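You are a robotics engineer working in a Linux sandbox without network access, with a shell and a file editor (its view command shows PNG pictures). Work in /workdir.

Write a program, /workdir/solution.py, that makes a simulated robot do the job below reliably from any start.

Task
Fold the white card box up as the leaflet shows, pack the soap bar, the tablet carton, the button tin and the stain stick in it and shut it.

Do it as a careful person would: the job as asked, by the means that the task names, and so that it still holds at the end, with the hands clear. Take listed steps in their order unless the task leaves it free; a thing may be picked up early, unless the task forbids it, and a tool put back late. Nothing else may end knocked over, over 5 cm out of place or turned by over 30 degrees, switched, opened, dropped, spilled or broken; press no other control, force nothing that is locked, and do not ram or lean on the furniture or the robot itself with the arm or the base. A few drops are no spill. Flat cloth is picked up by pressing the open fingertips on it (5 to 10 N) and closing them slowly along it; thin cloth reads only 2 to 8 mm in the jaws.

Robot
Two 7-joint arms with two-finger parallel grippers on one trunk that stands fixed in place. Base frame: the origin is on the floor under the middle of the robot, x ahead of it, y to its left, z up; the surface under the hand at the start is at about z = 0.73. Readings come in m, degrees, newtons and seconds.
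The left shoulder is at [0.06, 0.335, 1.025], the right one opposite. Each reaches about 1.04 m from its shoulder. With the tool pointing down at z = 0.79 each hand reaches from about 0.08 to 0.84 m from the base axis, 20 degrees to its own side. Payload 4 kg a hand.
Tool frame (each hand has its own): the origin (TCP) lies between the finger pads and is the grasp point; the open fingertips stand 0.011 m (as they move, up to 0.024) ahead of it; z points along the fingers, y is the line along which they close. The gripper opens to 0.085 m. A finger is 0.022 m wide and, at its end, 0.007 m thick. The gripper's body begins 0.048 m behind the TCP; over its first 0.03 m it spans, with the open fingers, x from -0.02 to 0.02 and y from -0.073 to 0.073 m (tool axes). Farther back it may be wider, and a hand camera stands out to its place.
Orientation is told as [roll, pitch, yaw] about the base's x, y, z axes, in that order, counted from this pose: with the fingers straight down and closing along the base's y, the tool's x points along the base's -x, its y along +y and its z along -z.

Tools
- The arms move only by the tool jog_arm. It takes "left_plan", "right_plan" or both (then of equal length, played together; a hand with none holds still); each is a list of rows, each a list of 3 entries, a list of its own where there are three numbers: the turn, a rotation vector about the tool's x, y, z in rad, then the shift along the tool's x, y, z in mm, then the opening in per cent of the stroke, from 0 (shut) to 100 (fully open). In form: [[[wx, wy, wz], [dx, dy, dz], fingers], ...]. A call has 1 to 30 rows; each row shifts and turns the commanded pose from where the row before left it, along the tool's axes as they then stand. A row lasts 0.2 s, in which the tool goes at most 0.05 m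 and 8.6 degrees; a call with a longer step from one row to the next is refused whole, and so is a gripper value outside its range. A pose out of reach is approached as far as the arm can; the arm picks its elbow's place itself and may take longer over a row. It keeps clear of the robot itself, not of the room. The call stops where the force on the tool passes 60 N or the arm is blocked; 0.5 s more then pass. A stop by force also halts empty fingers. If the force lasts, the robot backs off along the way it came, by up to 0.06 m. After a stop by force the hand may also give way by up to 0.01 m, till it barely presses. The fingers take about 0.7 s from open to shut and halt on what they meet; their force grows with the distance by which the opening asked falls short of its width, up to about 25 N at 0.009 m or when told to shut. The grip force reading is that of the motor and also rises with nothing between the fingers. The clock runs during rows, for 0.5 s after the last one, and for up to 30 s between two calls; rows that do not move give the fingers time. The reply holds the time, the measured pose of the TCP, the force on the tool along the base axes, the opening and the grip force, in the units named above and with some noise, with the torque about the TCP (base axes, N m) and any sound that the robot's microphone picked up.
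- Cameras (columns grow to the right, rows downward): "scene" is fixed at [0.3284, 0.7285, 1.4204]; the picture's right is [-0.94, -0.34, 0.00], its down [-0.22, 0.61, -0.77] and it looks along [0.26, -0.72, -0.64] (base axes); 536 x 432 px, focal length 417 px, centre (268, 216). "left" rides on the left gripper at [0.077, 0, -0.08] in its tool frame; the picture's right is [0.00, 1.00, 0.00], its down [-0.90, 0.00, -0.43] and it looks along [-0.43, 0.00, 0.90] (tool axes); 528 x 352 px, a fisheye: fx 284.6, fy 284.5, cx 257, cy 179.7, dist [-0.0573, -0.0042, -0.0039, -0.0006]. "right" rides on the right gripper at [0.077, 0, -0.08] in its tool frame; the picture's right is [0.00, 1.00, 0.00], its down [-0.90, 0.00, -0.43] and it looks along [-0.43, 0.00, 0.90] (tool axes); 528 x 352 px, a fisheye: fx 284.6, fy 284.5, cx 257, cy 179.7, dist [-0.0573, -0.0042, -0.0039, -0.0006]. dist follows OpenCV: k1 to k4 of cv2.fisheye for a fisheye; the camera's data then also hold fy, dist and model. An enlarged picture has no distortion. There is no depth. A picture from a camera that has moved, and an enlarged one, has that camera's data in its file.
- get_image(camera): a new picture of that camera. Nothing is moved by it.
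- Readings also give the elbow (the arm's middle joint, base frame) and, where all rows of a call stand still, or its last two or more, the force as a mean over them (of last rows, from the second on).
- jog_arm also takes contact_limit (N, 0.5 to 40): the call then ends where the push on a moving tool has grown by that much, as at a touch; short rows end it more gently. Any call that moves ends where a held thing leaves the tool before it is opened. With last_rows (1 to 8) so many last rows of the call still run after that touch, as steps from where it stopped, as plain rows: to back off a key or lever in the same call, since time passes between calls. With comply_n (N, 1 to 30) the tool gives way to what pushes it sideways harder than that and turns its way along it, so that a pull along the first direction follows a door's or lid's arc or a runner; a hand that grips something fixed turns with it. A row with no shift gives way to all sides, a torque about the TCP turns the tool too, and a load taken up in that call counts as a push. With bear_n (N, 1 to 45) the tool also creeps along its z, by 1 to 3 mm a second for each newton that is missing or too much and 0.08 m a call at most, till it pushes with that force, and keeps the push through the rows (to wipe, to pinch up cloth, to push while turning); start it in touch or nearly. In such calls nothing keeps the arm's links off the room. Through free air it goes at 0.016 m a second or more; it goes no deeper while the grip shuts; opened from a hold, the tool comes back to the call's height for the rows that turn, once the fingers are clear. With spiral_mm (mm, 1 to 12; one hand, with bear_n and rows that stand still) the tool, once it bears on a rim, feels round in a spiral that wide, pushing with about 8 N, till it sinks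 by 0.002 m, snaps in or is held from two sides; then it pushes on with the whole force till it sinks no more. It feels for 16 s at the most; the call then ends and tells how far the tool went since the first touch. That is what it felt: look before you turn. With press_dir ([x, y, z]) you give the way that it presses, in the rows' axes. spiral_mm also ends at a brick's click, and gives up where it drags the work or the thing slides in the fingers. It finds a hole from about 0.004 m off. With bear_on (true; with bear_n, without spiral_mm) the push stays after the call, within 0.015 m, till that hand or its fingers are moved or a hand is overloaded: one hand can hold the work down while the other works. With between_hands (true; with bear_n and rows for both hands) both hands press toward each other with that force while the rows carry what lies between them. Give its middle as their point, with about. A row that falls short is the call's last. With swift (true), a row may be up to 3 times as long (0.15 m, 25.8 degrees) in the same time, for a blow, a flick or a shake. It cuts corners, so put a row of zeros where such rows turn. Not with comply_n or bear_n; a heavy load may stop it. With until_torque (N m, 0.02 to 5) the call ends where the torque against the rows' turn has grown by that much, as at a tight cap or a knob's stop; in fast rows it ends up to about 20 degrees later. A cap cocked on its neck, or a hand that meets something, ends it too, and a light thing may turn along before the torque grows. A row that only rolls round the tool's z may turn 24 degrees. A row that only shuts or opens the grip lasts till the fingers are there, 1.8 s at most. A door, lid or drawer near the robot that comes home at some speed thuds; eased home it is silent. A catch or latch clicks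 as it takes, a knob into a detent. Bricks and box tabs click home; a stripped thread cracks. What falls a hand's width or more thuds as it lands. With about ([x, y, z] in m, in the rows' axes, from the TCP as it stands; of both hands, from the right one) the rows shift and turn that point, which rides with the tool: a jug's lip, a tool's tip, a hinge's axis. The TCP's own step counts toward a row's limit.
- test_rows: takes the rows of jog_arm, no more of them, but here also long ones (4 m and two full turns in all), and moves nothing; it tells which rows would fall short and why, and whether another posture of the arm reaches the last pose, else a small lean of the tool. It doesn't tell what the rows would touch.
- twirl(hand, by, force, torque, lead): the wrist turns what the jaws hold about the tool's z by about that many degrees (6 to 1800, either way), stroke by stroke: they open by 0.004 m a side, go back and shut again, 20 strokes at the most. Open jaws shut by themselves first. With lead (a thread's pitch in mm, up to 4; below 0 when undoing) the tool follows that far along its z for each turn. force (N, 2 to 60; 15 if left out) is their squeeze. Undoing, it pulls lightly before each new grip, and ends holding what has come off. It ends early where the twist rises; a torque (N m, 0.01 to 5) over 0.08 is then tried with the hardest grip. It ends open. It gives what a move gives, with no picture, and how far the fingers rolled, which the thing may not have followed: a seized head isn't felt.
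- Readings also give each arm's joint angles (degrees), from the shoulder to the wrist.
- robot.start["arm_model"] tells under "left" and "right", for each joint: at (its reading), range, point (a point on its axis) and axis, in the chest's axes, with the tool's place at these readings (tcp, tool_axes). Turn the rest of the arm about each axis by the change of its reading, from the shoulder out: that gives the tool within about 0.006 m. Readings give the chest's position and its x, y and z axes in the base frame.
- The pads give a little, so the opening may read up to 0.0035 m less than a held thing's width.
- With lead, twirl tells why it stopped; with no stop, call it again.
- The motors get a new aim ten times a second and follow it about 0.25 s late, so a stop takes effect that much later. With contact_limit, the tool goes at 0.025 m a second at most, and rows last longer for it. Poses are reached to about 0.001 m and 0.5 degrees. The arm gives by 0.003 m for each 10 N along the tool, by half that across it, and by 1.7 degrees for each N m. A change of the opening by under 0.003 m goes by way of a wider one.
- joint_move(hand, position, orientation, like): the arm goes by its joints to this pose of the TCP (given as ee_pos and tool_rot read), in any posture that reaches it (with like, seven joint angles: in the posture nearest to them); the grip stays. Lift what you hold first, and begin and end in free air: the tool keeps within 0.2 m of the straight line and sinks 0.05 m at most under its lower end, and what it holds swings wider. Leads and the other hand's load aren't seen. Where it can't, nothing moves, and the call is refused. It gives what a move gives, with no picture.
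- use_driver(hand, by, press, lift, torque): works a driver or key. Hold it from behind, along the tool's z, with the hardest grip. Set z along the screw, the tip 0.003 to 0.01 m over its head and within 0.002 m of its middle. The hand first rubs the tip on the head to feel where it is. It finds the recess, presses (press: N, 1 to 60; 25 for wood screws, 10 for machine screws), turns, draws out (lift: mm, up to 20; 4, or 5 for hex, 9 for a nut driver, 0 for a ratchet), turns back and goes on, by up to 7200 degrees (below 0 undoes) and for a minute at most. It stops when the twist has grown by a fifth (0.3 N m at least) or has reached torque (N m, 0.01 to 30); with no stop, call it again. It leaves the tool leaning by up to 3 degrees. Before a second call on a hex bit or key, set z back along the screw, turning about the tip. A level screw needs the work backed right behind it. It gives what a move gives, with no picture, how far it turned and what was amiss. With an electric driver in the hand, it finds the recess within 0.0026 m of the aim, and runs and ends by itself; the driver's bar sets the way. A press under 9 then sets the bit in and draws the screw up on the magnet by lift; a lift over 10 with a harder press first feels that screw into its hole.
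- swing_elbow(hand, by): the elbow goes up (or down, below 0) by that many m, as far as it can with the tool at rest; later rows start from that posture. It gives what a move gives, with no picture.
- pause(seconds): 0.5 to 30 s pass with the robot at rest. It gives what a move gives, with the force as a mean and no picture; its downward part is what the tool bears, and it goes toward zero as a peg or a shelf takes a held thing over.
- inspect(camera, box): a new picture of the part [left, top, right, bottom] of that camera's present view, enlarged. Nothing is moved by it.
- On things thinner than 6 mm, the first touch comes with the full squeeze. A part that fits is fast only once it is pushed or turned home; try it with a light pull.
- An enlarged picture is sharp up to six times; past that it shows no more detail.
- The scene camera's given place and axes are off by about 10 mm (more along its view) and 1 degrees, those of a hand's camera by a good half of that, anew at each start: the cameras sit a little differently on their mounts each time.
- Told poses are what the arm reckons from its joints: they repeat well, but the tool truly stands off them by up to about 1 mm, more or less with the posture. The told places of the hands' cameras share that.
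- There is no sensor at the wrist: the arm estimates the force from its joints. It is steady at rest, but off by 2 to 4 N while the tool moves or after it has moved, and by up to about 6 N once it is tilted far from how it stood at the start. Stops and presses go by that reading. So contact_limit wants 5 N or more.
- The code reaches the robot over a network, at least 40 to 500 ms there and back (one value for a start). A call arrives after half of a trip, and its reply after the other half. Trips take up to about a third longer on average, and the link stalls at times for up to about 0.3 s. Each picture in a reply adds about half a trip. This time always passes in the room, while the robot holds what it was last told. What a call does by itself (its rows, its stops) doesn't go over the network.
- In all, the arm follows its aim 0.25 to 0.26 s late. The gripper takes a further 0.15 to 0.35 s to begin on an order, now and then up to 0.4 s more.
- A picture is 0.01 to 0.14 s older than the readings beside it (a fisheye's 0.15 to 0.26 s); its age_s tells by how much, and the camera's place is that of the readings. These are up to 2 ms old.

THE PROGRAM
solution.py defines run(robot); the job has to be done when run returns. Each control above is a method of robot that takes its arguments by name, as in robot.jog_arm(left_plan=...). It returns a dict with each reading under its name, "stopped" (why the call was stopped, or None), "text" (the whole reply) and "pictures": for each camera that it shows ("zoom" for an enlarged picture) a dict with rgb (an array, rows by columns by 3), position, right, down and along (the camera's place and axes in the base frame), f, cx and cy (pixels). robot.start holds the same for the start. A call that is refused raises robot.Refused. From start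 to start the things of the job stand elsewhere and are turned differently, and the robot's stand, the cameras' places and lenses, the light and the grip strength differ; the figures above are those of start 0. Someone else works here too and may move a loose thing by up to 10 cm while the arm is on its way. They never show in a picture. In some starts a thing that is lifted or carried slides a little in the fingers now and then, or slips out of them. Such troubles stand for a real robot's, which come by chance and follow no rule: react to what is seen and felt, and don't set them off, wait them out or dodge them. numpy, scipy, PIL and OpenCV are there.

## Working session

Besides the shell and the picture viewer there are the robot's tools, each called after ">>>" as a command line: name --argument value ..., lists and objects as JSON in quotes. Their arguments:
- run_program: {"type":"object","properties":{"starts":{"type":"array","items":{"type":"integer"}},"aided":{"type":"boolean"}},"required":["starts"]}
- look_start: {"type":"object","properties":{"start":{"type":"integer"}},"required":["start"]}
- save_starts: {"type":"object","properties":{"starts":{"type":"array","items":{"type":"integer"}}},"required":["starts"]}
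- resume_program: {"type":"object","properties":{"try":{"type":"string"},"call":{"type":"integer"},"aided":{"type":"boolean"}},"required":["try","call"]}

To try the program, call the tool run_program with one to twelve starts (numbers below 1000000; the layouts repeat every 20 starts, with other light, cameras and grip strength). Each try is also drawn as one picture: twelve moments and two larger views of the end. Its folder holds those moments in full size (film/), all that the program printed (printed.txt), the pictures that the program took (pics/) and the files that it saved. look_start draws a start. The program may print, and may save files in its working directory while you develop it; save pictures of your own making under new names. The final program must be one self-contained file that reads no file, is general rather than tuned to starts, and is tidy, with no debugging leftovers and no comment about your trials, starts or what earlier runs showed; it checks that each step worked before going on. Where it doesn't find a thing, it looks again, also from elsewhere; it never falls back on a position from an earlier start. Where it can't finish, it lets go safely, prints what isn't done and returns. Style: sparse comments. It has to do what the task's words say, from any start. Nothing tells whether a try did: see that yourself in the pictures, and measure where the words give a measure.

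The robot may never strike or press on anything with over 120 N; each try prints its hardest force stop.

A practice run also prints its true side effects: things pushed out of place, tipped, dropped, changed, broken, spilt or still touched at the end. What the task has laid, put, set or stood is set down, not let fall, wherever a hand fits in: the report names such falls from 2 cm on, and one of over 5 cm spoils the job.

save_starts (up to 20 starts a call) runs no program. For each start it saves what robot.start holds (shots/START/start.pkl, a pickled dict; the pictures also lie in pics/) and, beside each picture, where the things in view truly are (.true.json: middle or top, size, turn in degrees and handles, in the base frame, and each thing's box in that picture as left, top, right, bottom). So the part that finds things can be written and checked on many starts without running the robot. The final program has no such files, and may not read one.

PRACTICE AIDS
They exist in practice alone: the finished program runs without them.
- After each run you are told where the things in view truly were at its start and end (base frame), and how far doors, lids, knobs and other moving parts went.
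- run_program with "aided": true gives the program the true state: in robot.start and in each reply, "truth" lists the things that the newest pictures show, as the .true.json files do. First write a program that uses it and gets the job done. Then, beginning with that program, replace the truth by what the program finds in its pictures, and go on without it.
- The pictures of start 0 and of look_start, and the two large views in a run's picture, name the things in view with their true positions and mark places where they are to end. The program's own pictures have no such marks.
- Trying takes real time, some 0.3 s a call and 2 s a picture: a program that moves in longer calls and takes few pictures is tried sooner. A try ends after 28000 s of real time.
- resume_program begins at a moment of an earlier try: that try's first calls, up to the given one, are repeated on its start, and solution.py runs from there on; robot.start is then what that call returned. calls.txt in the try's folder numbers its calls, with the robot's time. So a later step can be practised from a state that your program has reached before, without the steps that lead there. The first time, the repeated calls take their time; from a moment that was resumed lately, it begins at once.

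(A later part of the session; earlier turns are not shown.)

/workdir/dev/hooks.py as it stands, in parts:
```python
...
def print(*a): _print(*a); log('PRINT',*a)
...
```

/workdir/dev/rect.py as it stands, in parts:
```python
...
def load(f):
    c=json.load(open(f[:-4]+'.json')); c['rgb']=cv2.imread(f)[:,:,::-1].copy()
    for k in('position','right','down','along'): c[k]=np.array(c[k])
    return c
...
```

```bash
cd /workdir; sed -n 800,1110p dev/main.py; cat dev/hooks.py dev/cheat.py dev/trace.py dev/mk.sh dev/rs.sh
```

```text
    def seat_tabs(self):
        self.look()
        for x, z in ((0, 47), (-50, 44), (50, 44)):
            above = self.pose((x, 81, 72), 180)
            self.travel(LEFT, above, 72)
            self.arms.go(LEFT, self.pose((x, 81, z), 180), self.pose((x, 81, z), 180), above, step=4)
            if self.tabs_home():
                self.angles.update({side(NEAR): 90, side(FAR): 90, ear(NEAR, FRONT): 90, ear(FAR, FRONT): 90})
                return
        raise Hitch('the tabs did not click home')

    def tabs_home(self):
        return self.arms.clicks >= 2

    # ---- back wall, wings and flap

    def front_grip(self, z, opening=0, tilt=0):
        point = (0, 88 - 5 * cos(tilt) + z * sin(tilt), z * cos(tilt) + 5 * sin(tilt))
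        return self.pose(point, 180, (0, -tilt), opening)

    def take_front(self):
        self.pinch(LEFT, self.front_grip(85, 50), self.front_grip(20), 9.7, 'front wall')

    def lid_grip(self, along, opening, back, lid=0, tilt=0, flap=0):
        """Fingers on both faces of the lid or, beyond its end, of the flap."""
        point = on_lid(0, 163 + (along - 163) * cos(flap), (along - 163) * sin(flap), back, lid, tilt)
        lean = (0, 90 - tilt - back - lid - flap)
        return self.pose(point, -180, lean, opening, (0, 0, 24 - tip_length(opening)))

    def behind_lid(self, along, back, lid, lean, off=-1.5):
        return self.pose(on_lid(0, along, off, back, lid), -180, (0, lean), 0, (0, -5, 0))

    def lid_folded(self):
        self.look()
        if len(self.wings_done) < 2:
            return False
        self.measure('back wall', 15, 75, ['lid', wing(NEAR), wing(FAR)])
        return self.measure('flap', 0, 110) > 40

    def fold_lid(self):
        if self.angles['back wall']:
            self.measure('back wall', 0, 75, ['lid', wing(NEAR), wing(FAR)])
        self.take_front()
        self.take_lid()
        if len(self.wings_done) < 2:
            self.let_go(LEFT, 100)
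            for s in {NEAR, FAR} - self.wings_done:
                self.fold_wing(s)
            self.take_front()
        self.fold_flap()

    def take_lid(self):
        """Grip the lid by its end and bring it up with the back wall."""
        arms, back = self.arms, self.angles['back wall']
        flap = self.angles['flap'] if len(self.wings_done) == 2 else 0
        back, lid, tilt = (back, 0, 0) if back > 15 else (back - 6, -4, 35)
        ready = self.lid_grip(235, 100, back, lid, tilt, flap)
        arms.go(RIGHT, self.pose((0, -380, 260), -180, (0, 40)), ready + (0, 0, 50, 0, 0, 0, 0), ready)
        arms.go(LEFT, *[self.front_grip(20, 0, tilt * share) for share in (0.1, 0.6, 1)], step=15, swing=6)
        along = 172 if flap else 146
        arms.go(RIGHT, self.lid_grip(along, 100, back, lid, tilt, flap))
        arms.grip(RIGHT, 0)
        if abs(arms.width(RIGHT) - 3) > 1.5:
            arms.grip(RIGHT, 100)
            arms.go(RIGHT, ready)
            arms.go(LEFT, *[self.front_grip(20, 0, tilt * share) for share in (0.6, 0.1, 0)], step=15, swing=4)
            raise Hitch('the fingers did not get the lid')
        self.angles['back wall'] = LID_SLOPE - 3
        if tilt:
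            shares = np.linspace(0, 1, 13)[1:]
            tilts = tilt * np.maximum(0, 1 - 1.6 * shares)
            arms.play({LEFT: [self.front_grip(20, 0, t) for t in tilts],
                       RIGHT: [self.lid_grip(along, 0, back + (90 - back) * share, lid * (1 - share), t)
                               for share, t in zip(shares, tilts)]})
            arms.pause(3)
            back = 90
        arms.go(RIGHT, *[self.lid_grip(along, 0, slope) for slope in np.linspace(back, LID_SLOPE, 5)[1:]])

    def fold_wing(self, s):
        """The left hand creases the wing over while the right holds the lid."""
        lean = self.lean_for(LEFT, on_lid(s * 150, 105, 0, LID_SLOPE), (0, -32))

        def at(angle, radius, out=0, off=0):
            point = on_lid(s * (92 + radius * cos(angle) + 1.5 * sin(angle) + out), 100,
                           radius * sin(angle) - 1.5 * cos(angle) + off, LID_SLOPE)
            return self.pose(point, 180, lean, 0, (-11 * s, 0, 0))

        for most, dwell in ((167, 6), (171, 9), (174, 12)):
            self.arms.go(LEFT, at(0, 45, 14, 110), at(0, 45, 14, -12))
            self.arms.go(LEFT, *[at(angle, 45, out, -12) for angle, out in ((0, -4), (20, -6), (40, -7))],
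                         *[at(angle, 32) for angle in (65, 90, 110, 130, 145, 156, most)], step=12)
            self.arms.pause(dwell)
            self.arms.go(LEFT, at(130, 34), at(105, 36), at(78, 38, 4), at(78, 40, 4, 70), step=25)
            if self.arms.width(RIGHT) < 1.5:
                raise Hitch('the lid slipped out')
            self.angles['lid'] = 3
            self.look(clear=False)
            if self.measure(wing(s), 0, 125) > 84:
                self.wings_done.add(s)
                return
        raise Hitch(f'the {wing(s)} springs back too far')

    def fold_flap(self):
        """Roll the hand with the flap in it, then push the lid up again."""
        arms, most = self.arms, 118
        arms.grip(RIGHT, 25)
        arms.go(RIGHT, self.lid_grip(172, 25, LID_SLOPE))
        arms.grip(RIGHT, 0)
        if abs(arms.width(RIGHT) - 3) > 1.5:
            raise Hitch('the fingers did not get the flap')
        arms.go(RIGHT, *[self.lid_grip(172, 0, max(14, LID_SLOPE - 52 * share), flap=most * share)
                         for share in np.linspace(0, 1, 17)[1:]])
        arms.pause(1)
        arms.go(RIGHT, *[self.lid_grip(172, 0, 14 + 17 * share, flap=most + (66 - most) * share)
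                         for share in np.linspace(0, 1, 7)[1:]])
        arms.grip(RIGHT, 30)
        arms.go(RIGHT, self.lid_grip(245, 30, 31, flap=66))
        self.push_lid_up()
        arms.pause(3)
        arms.go(RIGHT, self.behind_lid(140, 65, 0, 52), self.behind_lid(140, 35, 0, 60),
                self.pose((0, -330, 120), -180, (0, 55)), step=30)
        self.let_go(LEFT, 100)
        self.angles['lid'] = 0

    def push_lid_up(self):
        self.arms.go(RIGHT, self.pose((0, -380, 190), -180, (0, 40)), self.pose((0, -350, 100), -180, (0, 60)),
                     self.behind_lid(140, 20, 0, 60))
        slopes = ((35, 60), (50, 58), (62, 54), (75, 48), (88, 42))
        self.arms.go(RIGHT, *[self.behind_lid(140, back, 0, lean) for back, lean in slopes], step=20)

    # ---- packing

    def floor_at(self, spot):
        """What a thing at this spot lies on, or None if it is far from the board."""
        if (abs(spot) < (95, 86)).all():
            return 3
        beyond = (abs(self.on_board((*spot, 0))[:2]) - BOARD[:2]).max()
        return 0 if beyond < 0 else -BOARD[2] / 2 if beyond < 18 else -BOARD[2] if beyond < 150 else None

    def spot(self, view, item):
        return find_item(view, item, self.white[view.hand], self.box, self.floor_at)

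    def packed(self, item):
        """Whether the item lies in the box, clear of where the wings and the flap go."""
        found = self.spot(self.look(), item)
        if not found or found.size[2] > 47:
            return False
        corners = cuboid(*found.centre, found.yaw, found.size, 0)
        return abs(corners[:, 0]).max() < 89 and -84 < corners[:, 1].min() and corners[:, 1].max() < 74

    def seek(self, item):
        found = self.spot(self.look(), item)
        ends = [(LEFT, 280, 320), (RIGHT, -430, 330), (LEFT, 420, 360), (RIGHT, -560, 360),
                (LEFT, 130, 380), (RIGHT, -290, 400)]
        for hand, y, height in sorted(ends, key=lambda end: end[0] != item.end):
            if found:
                break
            found = self.spot(self.photograph(hand, (0, y), height, hand * 270), item)
        if not found:
            raise Hitch('it is not to be seen')
        return found

    def plan_grip(self, hand, item, found):
        """Yaws for taking and for laying the item, and the least pitch with which the arm does both."""
        def reaches(spot, yaw, pitch):
            return all(in_reach(hand, self.item_grip(spot, z, yaw, pitch, 50), 6) for z in (5, 70))

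        nearest = hand * 235 + wrap(found.yaw - hand * 235, 180)
        for pitch in sorted(range(-35, 36, 5), key=abs):
            for take in (nearest, nearest - hand * 180):
                for lay in sorted((hand * 90, hand * 270), key=lambda yaw: abs(yaw - take)):
                    inward = pitch * sin(lay) * item.place[1] >= 0 or abs(pitch) <= 15
                    if inward and reaches(found.centre, take, pitch) and reaches(item.place, lay, pitch):
                        return take, lay, pitch
        raise Hitch('it is out of reach')

    def item_grip(self, spot, z, yaw, pitch, opening):
        return self.pose((*spot, z), yaw, pitch * vec(cos(yaw), sin(yaw)), opening)

    def pick(self, item):
        """Hover over the item till it is seen to lie between the fingers, then take it."""
        arms, found = self.arms, self.seek(item)
        hand = LEFT if found.centre[1] > -100 else RIGHT
        self.park(-hand)
        for _ in range(4):
            take, lay, pitch = self.plan_grip(hand, item, found)
            opening = (found.size[1] + (10 if found.floor > 0 else 15)) / STROKE
            hover = self.item_grip(found.centre, found.size[2] + 45, take, pitch, opening)
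            arms.go(hand, *self.route(hand, hover, 65 if abs(arms.aim[hand] - hover)[:2].max() < 30 else 100), hover)
            before, found = found, self.spot(self.snapshot(hand), item)
            if not found:
                raise Hitch('it is no longer where it was seen')
            if np.linalg.norm(found.centre - before.centre) < 10 and abs(wrap(found.yaw - before.yaw, 180)) < 10:
                break
        take += wrap(found.yaw - take, 180)
        growth = tip_length(found.size[1] / STROKE) - tip_length(opening)
        height = 5 + 11 * abs(sin(pitch)) + max(0, found.size[2] - 30)
        arms.go(hand, self.item_grip(found.centre, found.floor + found.size[2] + 12, take, pitch, opening))
        if arms.go(hand, self.item_grip(found.centre, found.floor + height + growth, take, pitch, opening),
                   step=5, contact_limit=10):
            arms.go(hand, self.shifted(hand, (0, 0, growth + 1)))
            if self.tip(hand)[2] > found.floor + found.size[2] - 3:
                raise Hitch('a finger came down on something')
        arms.grip(hand, max(0, found.size[1] - 14) / STROKE)
        if not found.size[1] - 8 < arms.width(hand) < found.size[1] + 6:
            raise Hitch('the fingers did not get it')
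        return hand, lay, pitch, height

    def put_in(self, item):
        arms = self.arms
        hand, yaw, pitch, height = self.pick(item)
        self.carrying, width, opening = hand, arms.width(hand), arms.aim[hand][6]
        arms.go(hand, self.shifted(hand, (0, 0, 20)), step=10)
        self.travel(hand, self.item_grip(item.place, height + 72, yaw, pitch, opening), height + 72, step=35)
        if arms.width(hand) < width - 6:
            raise Hitch('it slipped out')
        arms.go(hand, self.item_grip(item.place, height + 25, yaw, pitch, opening), step=15, contact_limit=12)
        if self.tip(hand)[2] < height + 30:
            arms.go(hand, self.item_grip(item.place, height + 1, yaw, pitch, opening), step=4, contact_limit=7)
        arms.grip(hand, (width + 9) / STROKE)
        self.carrying = None
        arms.go(hand, self.shifted(hand, (0, 0, 90)), step=25)

    # ---- shutting

    def lid_down(self):
        self.look()
        return self.angles['back wall'] > 80 and self.measure('lid', 20, 96) > 85

    def shut(self):
        if self.angles['back wall'] < 80:
            self.lower_lid()
            self.tuck_flap()
        self.press_lid()

    def over_front(self, y, z, lean=68, offset=0):
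        return self.pose((0, y, z), 180, (0, -lean), 0, (0, offset, 0))

    def lower_lid(self):
        """The left hand holds the box down while the right brings the lid over and the wings in."""
        arms = self.arms
        arms.go(LEFT, self.over_front(80, 130, 58, -7.5), self.over_front(80, 70, 58, -7.5))
        arms.go(LEFT, self.over_front(80, 50, 58, -7.5), step=8)
        self.push_lid_up()
        way = ((140, 12, 36), (135, 24, 30), (125, 34, 26), (100, 45, 22), (70, 54, 20), (50, 60, 18))
        blocked = arms.go(RIGHT, *[self.behind_lid(along, 90, lid, lean, 0) for along, lid, lean in way],
                          step=10, contact_limit=12)
        if blocked:
            arms.go(RIGHT, self.behind_lid(135, 90, 5, 36), self.behind_lid(140, 40, 0, 58), step=20)
            raise Hitch('a wing caught on a wall')
        arms.go(LEFT, self.over_front(80, 62, 58, -7.5), self.over_front(130, 66), step=20)

    def tuck_flap(self):
        """Push the flap behind the inner wall as the lid comes down."""
        arms = self.arms

        def on_flap(lid, flap, radius):
            return self.over_front(-85 + 163 * sin(lid) + radius * sin(lid + flap),
                                   54.5 + 163 * cos(lid) + radius * cos(lid + flap))

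        def on_top(lid, off=0):
            return self.behind_lid(50, 90, lid, 12 + (90 - lid) / 6, off)

        for more in (0, 5, 10):
            arms.play({LEFT: [self.over_front(130, 66), self.over_front(130, 120)],
                       RIGHT: [on_top(65 - more / 2)]}, step=15)
            arms.go(LEFT, *[on_flap(66, flap, 36) for flap in (35, 52, 70, 85, 97, 108 + more)], step=8)
            arms.play({LEFT: [on_flap(70, 107 + more, 36), on_flap(73, 106 + more, 34), on_flap(77, 105 + more, 27)],
                       RIGHT: [on_top(70), on_top(73), on_top(77, 1)]}, step=4)
            arms.play({LEFT: [self.over_front(76 - more / 2, 65), self.over_front(100, 68)],
                       RIGHT: [on_top(80, 1), on_top(82, 2)]}, step=6)
            if self.tip(RIGHT)[2] < 65.5:
                self.angles.update({'back wall': 89, 'flap': 90})
                return
        raise Hitch('the flap did not go in')

    def press_lid(self):
        arms = self.arms
        above = self.pose((0, 55, 105), 180, (0, -20))
        arms.go(LEFT, self.pose((0, 105, 125), 180, (0, -30)), above)
        arms.go(LEFT, self.pose((0, 55, 56), 180, (0, -20)), step=5)
        arms.pause(8)
        arms.play({hand: [self.shifted(hand, (0, 0, 70))] for hand in HAND}, step=12)
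        self.angles['lid'] = 90

    # ---- the whole

    def steps(self):
        yield 'finding the blank', lambda: self.board is not None, self.survey
        for s in (NEAR, FAR):
            yield f'folding the {side(s)} up', lambda s=s: self.side_stands(s), lambda s=s: self.fold_side(s)
        yield 'folding the ears in', self.ears_in, self.fold_ears
        yield 'locking the front wall', self.tabs_home, self.fold_front
        yield 'folding the lid, its wings and its flap', self.lid_folded, self.fold_lid
        for item in ITEMS:
            yield f'packing the {item.name}', lambda i=item: self.packed(i), lambda i=item: self.put_in(i), 6
        yield 'shutting the box', self.lid_down, self.shut


def run(robot):
    job = Job(robot)
    steps = list(job.steps())
    try:
        while steps:
            job.attempt(*steps[0])
            steps.pop(0)
        print('The box is folded, packed and shut.')
    except (GiveUp, Hitch, robot.Refused) as trouble:
        job.withdraw()
        print(f'Stopped: {trouble}. Not done: ' + '; '.join(step[0] for step in steps) + '.')


# ================= development hooks
import json, pickle, time, traceback
LOG=open('log.txt','w')
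_print=print
def log(*a): _print(*a,file=LOG); LOG.flush()
def print(*a): _print(*a); log('PRINT',*a)
def f1(v): return '['+' '.join('%.1f'%x for x in v)+']'
TN={n:'white card box '+n.replace('near','right').replace('far','left').replace('side front','front').replace('side back','back').replace('wing','lid wing').replace('flap','lid flap') for n in PANELS if n!='base'}
SHORT={n:''.join(w[0] for w in n.split()) if ' ' in n else n for n in TN}; SHORT['front wall']='FW'
class DArms(Arms):
    n=0; T={}; seen=set()
    def call(s,control,**k):
        r=Arms.call(s,control,**k); s.n+=1
        s.seen={t['name'] for t in r.get('truth',[])}
        for t in r.get('truth',[]): s.T[t['name']]=t
        extra=[l for l in r['text'].split('\n') if not any(l.startswith(x) for x in('time_s','left_','right_','chest','truth','stops so far')) and 'joints allow' not in l and control!='get_image']
        if extra: log('   !! #%d'%s.n,str(extra)[:260])
        return r
    def play(s,ways,**k):
        try: return Arms.play(s,ways,**k)
        finally:
            if 'TRACE' in globals():
                log('     #%d'%s.n,sys._getframe(1+(sys._getframe(1).f_code.co_name in('go','grip'))).f_code.co_name,*['%s%s e%s F%s w%.1f'%(HAND[h][0],f1(s.job.tip(h)),f1((s.measured(h)-s.aim[h])[:3]),f1(s.reading[HAND[h]+'_contact_force']),s.width(h)) for h in ways],s.job.true_angles())
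import sys
Job0=Job
class DJob(Job):
    def __init__(s,robot):
        Job0.__init__(s,robot); s.arms=DArms(robot); s.arms.job=s; s.data=[]
    def true_angles(s): return ' '.join('%s=%.0f'%(SHORT[n],s.arms.T[t]['now']) for n,t in TN.items() if t in s.arms.seen and abs(s.arms.T[t]['now'])>.5 and abs(s.arms.T[t]['now']-90)>2.5)
    def true_box(s):
        t=s.arms.T.get('white card box')
        if not t or 'white card box' not in s.arms.seen: return None
        yaw=wrap(t['yaw']-180); a=s.arms.T.get(TN['flap'])
        if a and TN['flap'] in s.arms.seen and abs(a['centre'][2]-.743)<.003:
            d=np.subtract(t['centre'],a['centre']); yaw=-np.degrees(np.arctan2(d[0],d[1]))
        return Frame([t['centre'][0]*1000,t['centre'][1]*1000,742],yaw)
    def snapshot(s,hand):
        v=Job0.snapshot(s,hand); f=sys._getframe(1); who=f.f_code.co_name
        if who=='photograph': who=f.f_back.f_code.co_name
        pickle.dump(dict(hand=hand,picture=v.picture,mount=v.mount.copy(),box=(s.box.origin.copy(),s.box.yaw),board=s.board and (s.board.origin,s.board.yaw),angles=dict(s.angles),white=dict(s.white),T={k:s.arms.T[k] for k in s.arms.seen},who=who,step=s.step,marks=list(s.landmarks())),open('v%03d.pkl'%s.arms.n,'wb'))
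        return v
    def report(s,tag,old=None):
        t=s.true_box(); sup=s.view.support(s.box,s.edges(s.view,s.landmarks()))
        log('  #%d t=%.0f %s sup %.2f'%(s.arms.n,s.arms.reading['time_s'],tag,sup),'moved %s'%f1([*old.into(s.box.origin)[:2],s.box.yaw-old.yaw]) if old else '','err %s'%f1([*(s.box.origin-t.origin),s.box.yaw-t.yaw]) if t else '',s.true_angles())
        if t and 'CHEAT' in globals() and np.linalg.norm((s.box.origin-t.origin)[:2])>3.5: log('  CHEAT pose'); s.box=t
    def look(s,clear=True):
        fresh=s.viewed_at!=s.arms.moves; old=s.box
        try: v=Job0.look(s,clear)
        except GiveUp:
            if 'CHEAT' not in globals(): raise
            log('  CHEAT lost'); v=s.view=s.photograph(LEFT,(0,-90 if clear else 0),390,180,clear); s.viewed_at=s.arms.moves; s.box=s.true_box() or s.box
        if fresh: s.report('look',old)
        return v
    def calibrate(s,views):
        Job0.calibrate(s,views); s.view=views[-1]; t=s.true_box()
        log('  mounts',*map(f1,s.mounts.values()),'sup',' '.join('%.2f'%v.support(s.box,s.edges(v,PANELS)) for v in views),'board',f1([*s.box.into(s.board.origin),s.board.yaw-s.box.yaw]),'z %.1f'%s.box.origin[2]); s.report('calibrated')
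    def measure(s,name,low,high,also=()):
        a=Job0.measure(s,name,low,high,also); t=s.arms.T.get(TN[name])
        log('     %s %.0f (%.2f)'%(SHORT[name],a,s.view.support(s.box,s.edges(s.view,[name,*also]))),'true %.0f%s'%(t['now'],'' if TN[name] in s.arms.seen else '?') if t else '')
        if t and 'CHEAT' in globals() and abs(a-t['now'])>4 and (TN[name] in s.arms.seen or a<-80 or abs(a-t['now'])>15): log('  CHEAT angle'); a=s.angles[name]=t['now']
        return a
    def spot(s,view,item):
        f=Job0.spot(s,view,item); t=s.arms.T.get(item.name) if item.name in s.arms.seen else None
        if f:
            e=' err %s'%f1([*(s.box.out((*f.centre,0))-np.multiply(t['centre'],1000))[:2],wrap(f.yaw+s.box.yaw-t['yaw'],180)]) if t else ''
            log('     %s %s yaw %.0f %s floor %d misfit %.1f%s'%(item.name,f1(f.centre),f.yaw,'' if f.size==item.size else f.size,f.floor,f.misfit,e))
        return f
    def tabs_home(s): return Job0.tabs_home(s)
    def attempt(s,what,*a):
        s.step=what; key=what.replace(',','').replace(' ','_')
        if 'RESUME' in globals() and not hasattr(s,'resumed'):
            if key!=RESUME['key']: return
            m=RESUME; s.resumed=1; s.box=Frame(*m['box']); s.board=m['board'] and Frame(*m['board']); s.angles=m['angles']; s.wings_done=set(m['wings']); s.arms.clicks=m['clicks']; s.arms.n=m['n']
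            for h in HAND: s.mounts[h][:]=m['mounts'][str(h)]; s.white[h]=np.array(m['white'].get(str(h),[1,1,1])); s.arms.aim[h]=np.array(m['aim'][str(h)])
        J=lambda d:{h:np.asarray(v).tolist() for h,v in d.items()}
        json.dump(dict(key=key,n=s.arms.n,box=[s.box.origin.tolist(),s.box.yaw],board=s.board and [s.board.origin.tolist(),s.board.yaw],angles=J(s.angles),wings=list(s.wings_done),clicks=s.arms.clicks,mounts=J(s.mounts),white=J(s.white),aim=J(s.arms.aim)),open('mark_%s.json'%key,'w'))
        if 'LOCAL' in globals(): s.arms.robot.save(key)
        log('STEP',what,'#%d'%s.arms.n)
        if globals().get('UNTIL')==key: raise GiveUp('until')
        Job0.attempt(s,what,*a)
Job=DJob
_run=run
def run(robot):
    if not hasattr(robot,'Refused'): robot.Refused=type('R',(Exception,),{})
    try: _run(robot)
    except Exception: log(traceback.format_exc()); raise
CHEAT=1
TRACE=1
#!/bin/bash
cd /workdir; cat dev/main.py "$@" > solution.py; python3 -c "import ast;ast.parse(open('/workdir/solution.py').read())"
#!/bin/bash
# rs.sh run_dir mark-prefix files...
cd /workdir; f=$(ls runs/$1/mark_$2*.json | head -1); shift 2
{ cat dev/main.py "$@"; echo "RESUME=json.loads('''$(cat $f)''')"; } > solution.py
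python3 -c "import json;print('call',json.load(open('$f'))['n'])"
```

```bash
cd /workdir; ls /tmp/loc6 | tr '\n' ' '; cat > dev/show.py <<'E'
import sys,pickle,cv2,numpy as np
out,cols=sys.argv[1],int(sys.argv[2]); ims=[]
for f in sys.argv[3:]:
    d=pickle.load(open(f,'rb')); im=np.ascontiguousarray(np.uint8(d['picture']['rgb'])[...,::-1])
    cv2.putText(im,f[-24:]+' '+d['who'],(4,14),0,.45,(0,255,255),1); ims.append(im)
while len(ims)%cols: ims.append(ims[0]*0)
cv2.imwrite(out,np.vstack([np.hstack(ims[i:i+cols]) for i in range(0,len(ims),cols)]))
E
python3 dev/show.py v/a.png 3 /tmp/loc6/v18*.pkl /tmp/loc6/v19*.pkl
```

```text
log.txt mark_finding_the_blank.json mark_folding_the_ears_in.json mark_folding_the_far_side_up.json mark_folding_the_lid_its_wings_and_its_flap.json mark_folding_the_near_side_up.json mark_locking_the_front_wall.json mark_packing_the_soap_bar.json rob_finding_the_blank.pkl rob_folding_the_ears_in.pkl rob_folding_the_far_side_up.pkl rob_folding_the_lid_its_wings_and_its_flap.pkl rob_folding_the_near_side_up.pkl rob_locking_the_front_wall.pkl rob_packing_the_soap_bar.pkl v004.pkl v007.pkl v009.pkl v014.pkl v016.pkl v019.pkl v021.pkl v025.pkl v029.pkl v040.pkl v050.pkl v061.pkl v110.pkl v134.pkl v138.pkl v156.pkl v162.pkl v182.pkl v184.pkl v186.pkl v188.pkl v191.pkl v193.pkl v195.pkl v200.pkl v202.pkl v204.pkl v206.pkl v209.pkl v211.pkl v213.pkl v218.pkl v220.pkl v222.pkl v224.pkl v227.pkl v229.pkl v231.pkl v236.pkl v238.pkl v240.pkl v242.pkl v245.pkl v247.pkl v249.pkl v254.pkl v256.pkl v258.pkl v260.pkl v263.pkl v265.pkl v267.pkl v272.pkl v274.pkl v276.pkl v278.pkl v281.pkl v283.pkl v285.pkl v290.pkl 
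```

View /workdir/v/a.png

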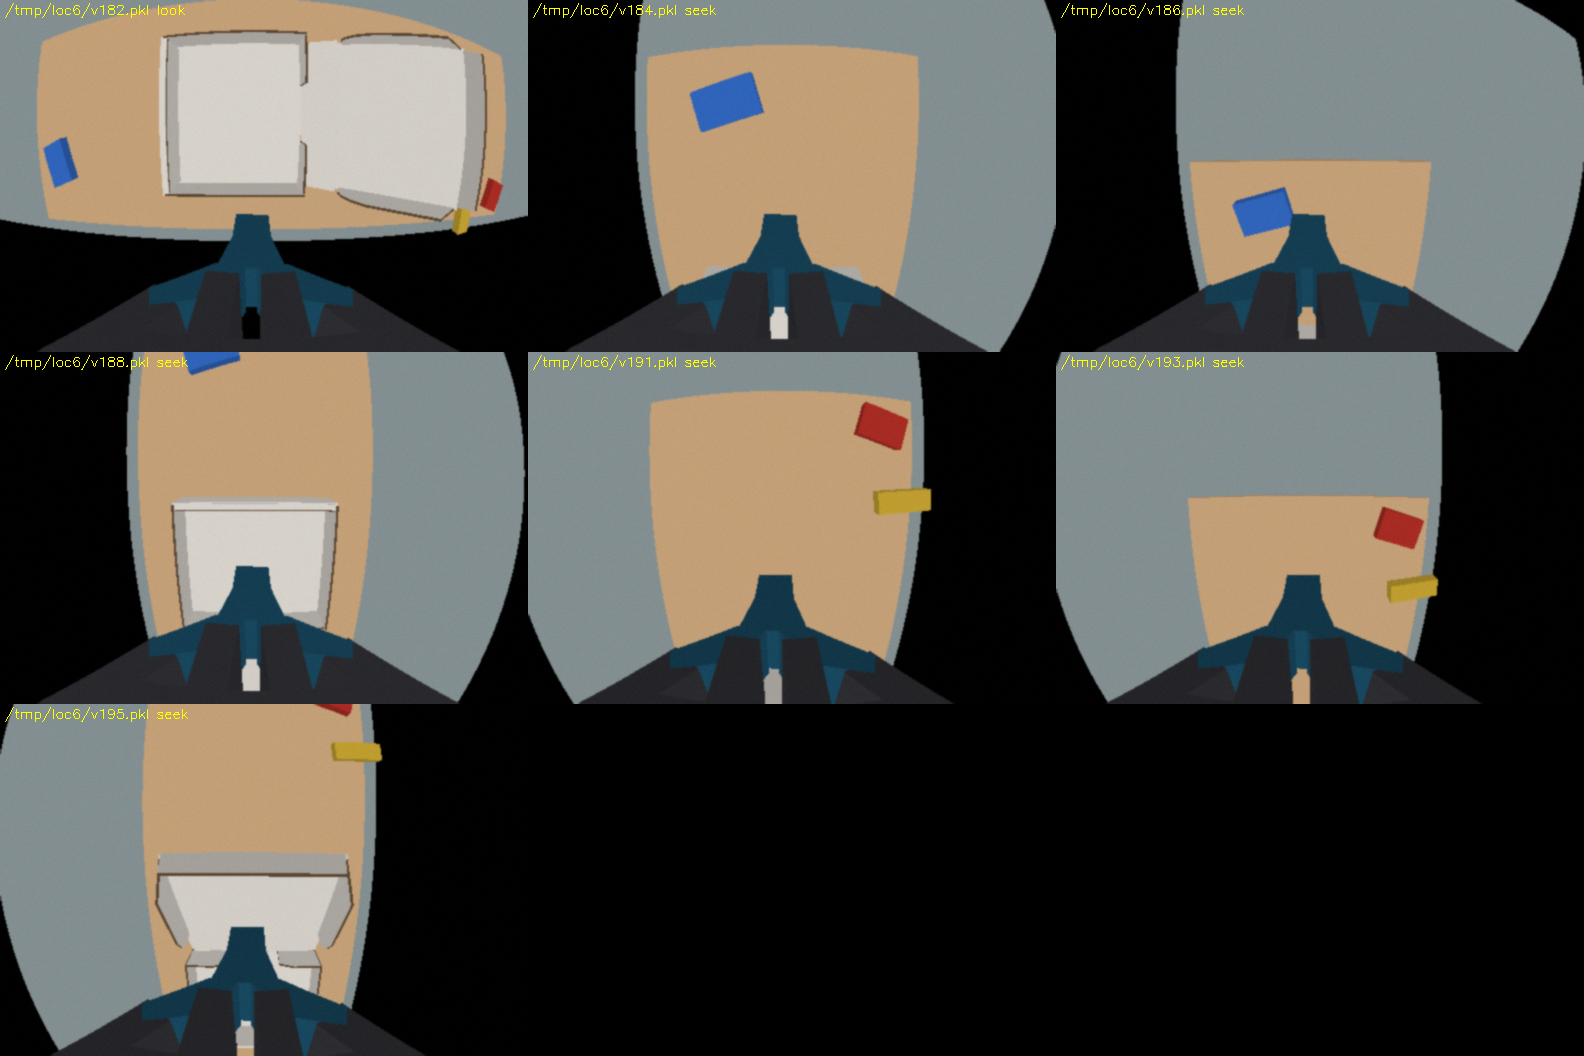

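```bash
cd /workdir; grep -n "def layout" -A22 dev/sim.py; python3 - <<'E'
import json,glob
for f in glob.glob('/workdir/shots/6/pics/*.true.json'):
    d=json.load(open(f)); 
    d=d if isinstance(d,list) else d.get('things',d)
    print(f,[(t['name'],t.get('centre')) for t in d if 'card box' not in t['name']])
E
grep -n "soap" dev/sim.py | head
```

```text
25:def layout(n):
26-    T={}
27-    for f in glob.glob(W+f'shots/{n%20}/pics/*.true.json'):
28-        for t in json.load(open(f))['things']: T[t['name']]=t
29-    return T
30-def build(T,mu):
31-    ms=[]; tips=[]
32-    def mesh(name,V): ms.append(f'<mesh name="{name}" vertex="{st(A(V)/1000)}"/>')
33-    def body(k):
34-        p,h,ax,P,L,_=PAN[k]
35-        mesh(k,[(x,y,z) for x,y in P for z in(0,3)])
36-        j='' if p is None else f'<joint name="{k}" pos="{h[0]/1000} {h[1]/1000} .0015" axis="{st(ax)}" stiffness="{.27*L/167}" damping="{.004*L/167}" armature="2e-5" frictionloss="{.004*L/167}" range="-90 {97 if k=="wt" else 175}"/>'
37-        return ('' if p is None else f'<body name="{k}">')+j+f'<geom name="{k}" type="mesh" mesh="{k}" density="190" rgba=".9 .88 .85 1" friction="{mu}"/>'+''.join(body(c) for c in PAN if PAN[c][0]==k)+('' if p is None else '</body>')
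38-    c=A(T['white card box']['centre']); x=f'<body name="base" pos="{c[0]} {c[1]} .742"><freejoint/>{body("base")}</body>'
39-    x+=f'<geom name="board" type="box" size=".165 .44 .006" pos="{c[0]} {c[1]-.072} .736" rgba=".82 .67 .5 1" friction=".28" priority="1"/><geom name="table" type="box" size=".4 .9 .02" pos="{c[0]+.21} 0 .71" rgba=".55 .6 .61 1"/>'
40-    x+=f'<geom name="leaflet" type="box" size=".003 .25 .17" pos="{c[0]+.33} {c[1]} .863" euler="0 40 0" rgba="1 1 1 .0"/>'
41-    for k,col in ITEMS.items():
42-        t=T[k]; x+=f'<body name="{k}" pos="{st(t["centre"])}" euler="0 0 {t["yaw"]}"><freejoint/><geom name="{k}" type="box" size="{st(A(t["size"])/2)}" mass=".04" rgba="{st(col)} 1" friction=".4"/></body>'
43-    for s in(1,-1):
44-        mesh(f'pad{s}',[(a*w,s*y,z) for a in(1,-1) for w,y,z in[(9,0,0),(9,4,0),(11,7,-3),(11,0,-3),(11,7.5,-19),(11,0,-19)]])
45-        mesh(f'up{s}',[(a*11,s*y,z) for a in(1,-1) for y,z in[(7.5,-19),(0,-19),(12,-37),(0,-37)]])
46-        mesh(f'fol{s}',[(a*13,s*y,z) for a in(1,-1) for y,z in[(12,-37),(32,-51),(30,-58),(10,-52),(2,-38)]])
47-    for h,ct,ca in(('left',2,5),('right',4,3)):
/workdir/shots/6/pics/000_scene.true.json [('soap bar', [0.585, 0.522, 0.752]), ('tablet carton', [0.429, 0.528, 0.752]), ('button tin', [0.369, -0.246, 0.751]), ('stain stick', [0.339, -0.158, 0.752]), ('laundry kit board', [0.489, 0.154, 0.736])]
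/workdir/shots/6/pics/000_right.true.json [('soap bar', [0.585, 0.522, 0.752]), ('tablet carton', [0.429, 0.528, 0.752]), ('button tin', [0.369, -0.246, 0.751]), ('stain stick', [0.339, -0.158, 0.752]), ('laundry kit board', [0.489, 0.154, 0.736])]
/workdir/shots/6/pics/000_left.true.json [('soap bar', [0.585, 0.522, 0.752]), ('tablet carton', [0.429, 0.528, 0.752]), ('button tin', [0.369, -0.246, 0.751]), ('stain stick', [0.339, -0.158, 0.752]), ('laundry kit board', [0.489, 0.154, 0.736])]
23:ITEMS={'soap bar':(.3,.6,.28),'tablet carton':(.2,.42,.78),'button tin':(.7,.18,.15),'stain stick':(.8,.66,.2)}
```

```bash
cd /workdir; python3 - <<'E'
import pickle,glob
for f in sorted(glob.glob('/tmp/loc6/v*.pkl'))[:19]:
    d=pickle.load(open(f,'rb')); t=d['T'].get('soap bar'); print(f[-8:],d['step'],t and [round(x,3) for x in t['centre']])
E
grep -n "!!" /tmp/l6.txt | head -20
```

```text
v004.pkl finding the blank [0.585, 0.522, 0.752]
v007.pkl finding the blank [0.585, 0.522, 0.752]
v009.pkl finding the blank [0.585, 0.522, 0.752]
v014.pkl finding the blank [0.585, 0.522, 0.752]
v016.pkl finding the blank [0.585, 0.522, 0.752]
v019.pkl finding the blank [0.585, 0.522, 0.752]
v021.pkl finding the blank [0.585, 0.522, 0.752]
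v025.pkl folding the near side up [-4.595, -4.277, -20.581]
v029.pkl folding the near side up [-12.403, -11.512, -240.716]
v040.pkl folding the near side up [-43.799, -40.602, -3407.307]
v050.pkl folding the far side up [-64.231, -59.533, -7430.845]
v061.pkl folding the far side up [-105.713, -97.968, -20360.101]
v110.pkl folding the ears in [-219.324, -203.234, -88431.218]
v134.pkl locking the front wall [-274.243, -254.118, -138491.571]
v138.pkl folding the lid, its wings and its flap [-284.654, -263.765, -149242.388]
v156.pkl folding the lid, its wings and its flap [-333.944, -309.434, -205595.196]
v162.pkl folding the lid, its wings and its flap [-352.001, -326.165, -228493.338]
v182.pkl folding the lid, its wings and its flap [-400.591, -371.186, -296114.642]
v184.pkl packing the soap bar [-405.797, -376.01, -303878.04]
22:   !! #54 ['WARN table~left_pad1']
23:   !! #55 ['WARN table~left_pad1']
43:   !! #116 ['WARN iw~left_fol1']
44:   !! #117 ['WARN iw~left_fol1']
45:   !! #118 ['WARN iw~left_fol1']
46:   !! #119 ['WARN iw~left_fol1']
47:   !! #129 ['heard: click, click']
51:   !! #146 ['WARN FOREARMS']
```

```bash
cd /workdir; dev/mk.sh dev/hooks.py dev/cheat.py dev/trace.py
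```

```text
(no output)
```

>>> run_program --starts '[100,101,102,105,106,109,110,113,115,116,118,119]' --aided true

```text
start 100: the program ran to its end; ended at 152 s after 71 calls; force stops 0; side effects: none; picture: runs/018_start100/film.png
truly, at the start (base frame, m): white card box middle [0.584, 0.061, 0.743], turned 180.0 degrees; soap bar middle [0.636, 0.369, 0.752], turned -42.0 degrees; white card box inside top [0.584, 0.059, 0.745], turned 180.0 degrees; tablet carton middle [0.511, 0.387, 0.752], turned -22.0 degrees; button tin middle [0.503, -0.434, 0.751], turned -148.0 degrees; stain stick middle [0.723, -0.371, 0.752], turned -159.0 degrees; white card box right lid wing middle [0.469, -0.163, 0.743], turned to 0.0 degrees (shut 90.0, open 0.0); white card box lid middle [0.582, -0.16, 0.743], turned to 0.0 degrees (shut 90.0, open 0.0); white card box lid flap middle [0.581, -0.264, 0.743], turned to 0.0 degrees (shut 90.0, open 0.0); white card box right back ear middle [0.46, -0.051, 0.743], turned to 0.0 degrees (shut 90.0, open 0.0); white card box back wall middle [0.583, -0.052, 0.743], turned to -0.0 degrees (shut 90.0, open 0.0); laundry kit board middle [0.583, -0.011, 0.736], turned -90.0 degrees; white card box left lid wing middle [0.695, -0.165, 0.743], turned to 0.0 degrees (shut 90.0, open 0.0); white card box right front ear middle [0.461, 0.174, 0.743], turned to -0.0 degrees (shut 90.0, open 0.0); white card box inner wall middle [0.585, 0.233, 0.743], turned to -0.0 degrees (shut 90.0, open 0.0); white card box wall top middle [0.584, 0.204, 0.743], turned to -0.0 degrees (shut 90.0, open 0.0)
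truly, at the end (base frame, m): white card box middle [0.561, 0.059, 0.743], turned -177.0 degrees; soap bar middle [0.636, 0.368, 0.752], turned -42.0 degrees; white card box inside top [0.561, 0.058, 0.745], turned -177.0 degrees; tablet carton middle [0.511, 0.386, 0.752], turned -22.0 degrees; button tin middle [0.504, -0.435, 0.751], turned -148.0 degrees; stain stick middle [0.723, -0.371, 0.752], turned -159.0 degrees; white card box lid flap middle [0.578, -0.265, 0.743], turned to 0.0 degrees (shut 90.0, open 0.0); white card box right side middle [0.438, 0.053, 0.744], turned to 0.0 degrees (shut 90.0, open 0.0); white card box right back ear middle [0.444, -0.06, 0.744], turned to 0.1 degrees (shut 90.0, open 0.0); white card box back wall middle [0.567, -0.054, 0.743], turned to 0.0 degrees (shut 90.0, open 0.0); laundry kit board middle [0.584, -0.011, 0.736], turned -90.0 degrees; white card box right front ear middle [0.432, 0.165, 0.744], turned to 0.0 degrees (shut 90.0, open 0.0); white card box front wall middle [0.554, 0.173, 0.744], turned to 0.1 degrees (shut 90.0, open 0.0); white card box wall top middle [0.553, 0.202, 0.744], turned to -0.0 degrees (shut 90.0, open 0.0); white card box lid middle [0.573, -0.161, 0.743], turned to -0.0 degrees (shut 90.0, open 0.0); white card box left side middle [0.684, 0.066, 0.744], turned to 0.1 degrees (shut 90.0, open 0.0)
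truly, parts that move: white card box right lid wing turns from 90 (shut) to 0 (open) degrees: 0 at the start, 0 to 0 on the way, 0 at the end; white card box lid turns from 90 (shut) to 0 (open) degrees: 0 at the start, 0 to 0 on the way, -0 at the end; white card box lid flap turns from 90 (shut) to 0 (open) degrees: 0 at the start, 0 to 0 on the way, 0 at the end; white card box right back ear turns from 90 (shut) to 0 (open) degrees: 0 at the start, 0 to 0.1 on the way, 0.1 at the end; white card box back wall turns from 90 (shut) to 0 (open) degrees: -0 at the start, -0 to -0 on the way, 0 at the end; white card box left lid wing turns from 90 (shut) to 0 (open) degrees: 0 at the start, 0 to 0 on the way, -0 at the end; white card box right front ear turns from 90 (shut) to 0 (open) degrees: -0 at the start, -0 to -0 on the way, 0 at the end; white card box inner wall turns from 90 (shut) to 0 (open) degrees: -0 at the start, -0 to -0 on the way, -0 at the end
Stopped: folding the near side up did not work. Not done: folding the near side up; folding the far side up; folding the ears in; locking the front wall; folding the lid, its wings and its flap; packing the soap bar; packing the tablet carton; packing the button tin; packing the stain stick; shutting the box.

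start 101: the program ran to its end; ended at 748 s after 351 calls; force stops 0; side effects: none; picture: runs/018_start101/film.png
truly, at the start (base frame, m): white card box middle [0.599, 0.052, 0.743], turned -180.0 degrees; soap bar middle [0.737, 0.352, 0.752], turned 154.0 degrees; white card box inside top [0.599, 0.05, 0.745], turned -180.0 degrees; tablet carton middle [0.502, 0.392, 0.752], turned -85.0 degrees; button tin middle [0.738, -0.327, 0.751], turned -12.0 degrees; stain stick middle [0.646, -0.434, 0.752], turned 97.0 degrees; white card box inner wall middle [0.599, 0.225, 0.743], turned to -0.0 degrees (shut 90.0, open 0.0); white card box wall top middle [0.599, 0.195, 0.743], turned to -0.0 degrees (shut 90.0, open 0.0); white card box right front ear middle [0.476, 0.164, 0.743], turned to -0.0 degrees (shut 90.0, open 0.0); white card box front wall middle [0.599, 0.165, 0.743], turned to -0.0 degrees (shut 90.0, open 0.0); white card box right lid wing middle [0.488, -0.173, 0.743], turned to 0.0 degrees (shut 90.0, open 0.0); white card box lid middle [0.6, -0.169, 0.743], turned to 0.0 degrees (shut 90.0, open 0.0); white card box lid flap middle [0.601, -0.273, 0.743], turned to 0.0 degrees (shut 90.0, open 0.0); white card box right side middle [0.476, 0.052, 0.743], turned to 0.0 degrees (shut 90.0, open 0.0); white card box left front ear middle [0.722, 0.165, 0.743], turned to -0.0 degrees (shut 90.0, open 0.0); white card box right back ear middle [0.477, -0.061, 0.743], turned to 0.0 degrees (shut 90.0, open 0.0)
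truly, at the end (base frame, m): white card box lid middle [0.571, 0.061, 0.796], turned to 90.9 degrees (shut 90.0, open 0.0); white card box right lid wing middle [0.48, 0.064, 0.776], turned to 94.3 degrees (shut 90.0, open 0.0); white card box wall top middle [0.571, 0.15, 0.797], turned to 82.6 degrees (shut 90.0, open 0.0); white card box right side middle [0.474, 0.066, 0.77], turned to 89.3 degrees (shut 90.0, open 0.0); white card box back wall middle [0.571, -0.021, 0.77], turned to 89.3 degrees (shut 90.0, open 0.0); white card box lid flap middle [0.571, 0.142, 0.774], turned to 89.1 degrees (shut 90.0, open 0.0); white card box inner wall middle [0.571, 0.146, 0.771], turned to 96.6 degrees (shut 90.0, open 0.0); white card box front wall middle [0.571, 0.153, 0.77], turned to 89.5 degrees (shut 90.0, open 0.0); white card box left lid wing middle [0.662, 0.064, 0.776], turned to 92.9 degrees (shut 90.0, open 0.0); white card box left side middle [0.668, 0.066, 0.77], turned to 89.3 degrees (shut 90.0, open 0.0); laundry kit board middle [0.6, -0.02, 0.736], turned -90.0 degrees; dryer ball middle [0.732, -0.66, 0.756], turned -176.0 degrees; ball holder middle [0.559, -0.73, 0.742], turned -90.0 degrees
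truly, parts that move: white card box inner wall turns from 90 (shut) to 0 (open) degrees: -0 at the start, -0 to 110.3 on the way, 96.6 at the end; white card box wall top turns from 90 (shut) to 0 (open) degrees: -0 at the start, -0 to 97.6 on the way, 82.6 at the end; white card box right front ear turns from 90 (shut) to 0 (open) degrees: -0 at the start, -24.5 to 154.9 on the way, 89.6 at the end; white card box front wall turns from 90 (shut) to 0 (open) degrees: -0 at the start, -0 to 90.6 on the way, 89.5 at the end; white card box right lid wing turns from 90 (shut) to 0 (open) degrees: 0 at the start, 0 to 158.7 on the way, 94.3 at the end; white card box lid turns from 90 (shut) to 0 (open) degrees: 0 at the start, -4.4 to 90.9 on the way, 90.9 at the end; white card box lid flap turns from 90 (shut) to 0 (open) degrees: 0 at the start, -1 to 117.2 on the way, 89.1 at the end; white card box right side turns from 90 (shut) to 0 (open) degrees: 0 at the start, 0 to 145.2 on the way, 89.3 at the end
packing the soap bar: it is no longer where it was seen
packing the soap bar: it is no longer where it was seen
packing the soap bar: it is no longer where it was seen
packing the soap bar: it is no longer where it was seen
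packing the soap bar: it is no longer where it was seen
The box is folded, packed and shut.

start 102: the program ran to its end; ended at 613 s after 298 calls; force stops 0; side effects: none; picture: runs/018_start102/film.png
truly, at the start (base frame, m): white card box middle [0.499, 0.145, 0.743], turned -180.0 degrees; soap bar middle [0.49, 0.459, 0.752], turned -67.0 degrees; white card box inside top [0.499, 0.143, 0.745], turned -180.0 degrees; tablet carton middle [0.35, 0.353, 0.752], turned -48.0 degrees; button tin middle [0.493, -0.251, 0.751], turned -136.0 degrees; stain stick middle [0.59, -0.341, 0.752], turned -172.0 degrees; white card box inner wall middle [0.498, 0.317, 0.743], turned to -0.0 degrees (shut 90.0, open 0.0); white card box wall top middle [0.498, 0.288, 0.743], turned to -0.0 degrees (shut 90.0, open 0.0); white card box front wall middle [0.498, 0.258, 0.743], turned to -0.0 degrees (shut 90.0, open 0.0); white card box right front ear middle [0.375, 0.256, 0.743], turned to -0.0 degrees (shut 90.0, open 0.0); white card box right lid wing middle [0.388, -0.081, 0.743], turned to 0.0 degrees (shut 90.0, open 0.0); white card box left front ear middle [0.621, 0.258, 0.743], turned to -0.0 degrees (shut 90.0, open 0.0); white card box right back ear middle [0.377, 0.031, 0.743], turned to 0.0 degrees (shut 90.0, open 0.0); white card box lid middle [0.501, -0.077, 0.743], turned to 0.0 degrees (shut 90.0, open 0.0); white card box back wall middle [0.5, 0.031, 0.743], turned to -0.0 degrees (shut 90.0, open 0.0); laundry kit board middle [0.5, 0.073, 0.736], turned -90.0 degrees
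truly, at the end (base frame, m): white card box middle [0.487, 0.15, 0.743], turned -180.0 degrees; soap bar middle [0.522, 0.183, 0.755], turned -90.0 degrees; white card box inside top [0.487, 0.148, 0.745], turned -180.0 degrees; tablet carton middle [0.453, 0.182, 0.755], turned -90.0 degrees; button tin middle [0.452, 0.108, 0.754], turned -90.0 degrees; stain stick middle [0.591, -0.34, 0.752], turned -172.0 degrees; white card box lid flap middle [0.488, -0.12, 0.877], turned to 63.2 degrees (shut 90.0, open 0.0); white card box right lid wing middle [0.397, -0.045, 0.832], turned to 93.3 degrees (shut 90.0, open 0.0); white card box right side middle [0.39, 0.149, 0.77], turned to 89.9 degrees (shut 90.0, open 0.0); white card box lid middle [0.488, -0.052, 0.813], turned to -0.5 degrees (shut 90.0, open 0.0); white card box wall top middle [0.486, 0.233, 0.797], turned to 87.4 degrees (shut 90.0, open 0.0); white card box right back ear middle [0.42, 0.068, 0.77], turned to 93.1 degrees (shut 90.0, open 0.0); white card box right front ear middle [0.419, 0.233, 0.77], turned to 89.6 degrees (shut 90.0, open 0.0); white card box left lid wing middle [0.579, -0.044, 0.832], turned to 92.2 degrees (shut 90.0, open 0.0); white card box inner wall middle [0.486, 0.229, 0.771], turned to 91.8 degrees (shut 90.0, open 0.0); white card box front wall middle [0.486, 0.237, 0.77], turned to 89.5 degrees (shut 90.0, open 0.0)
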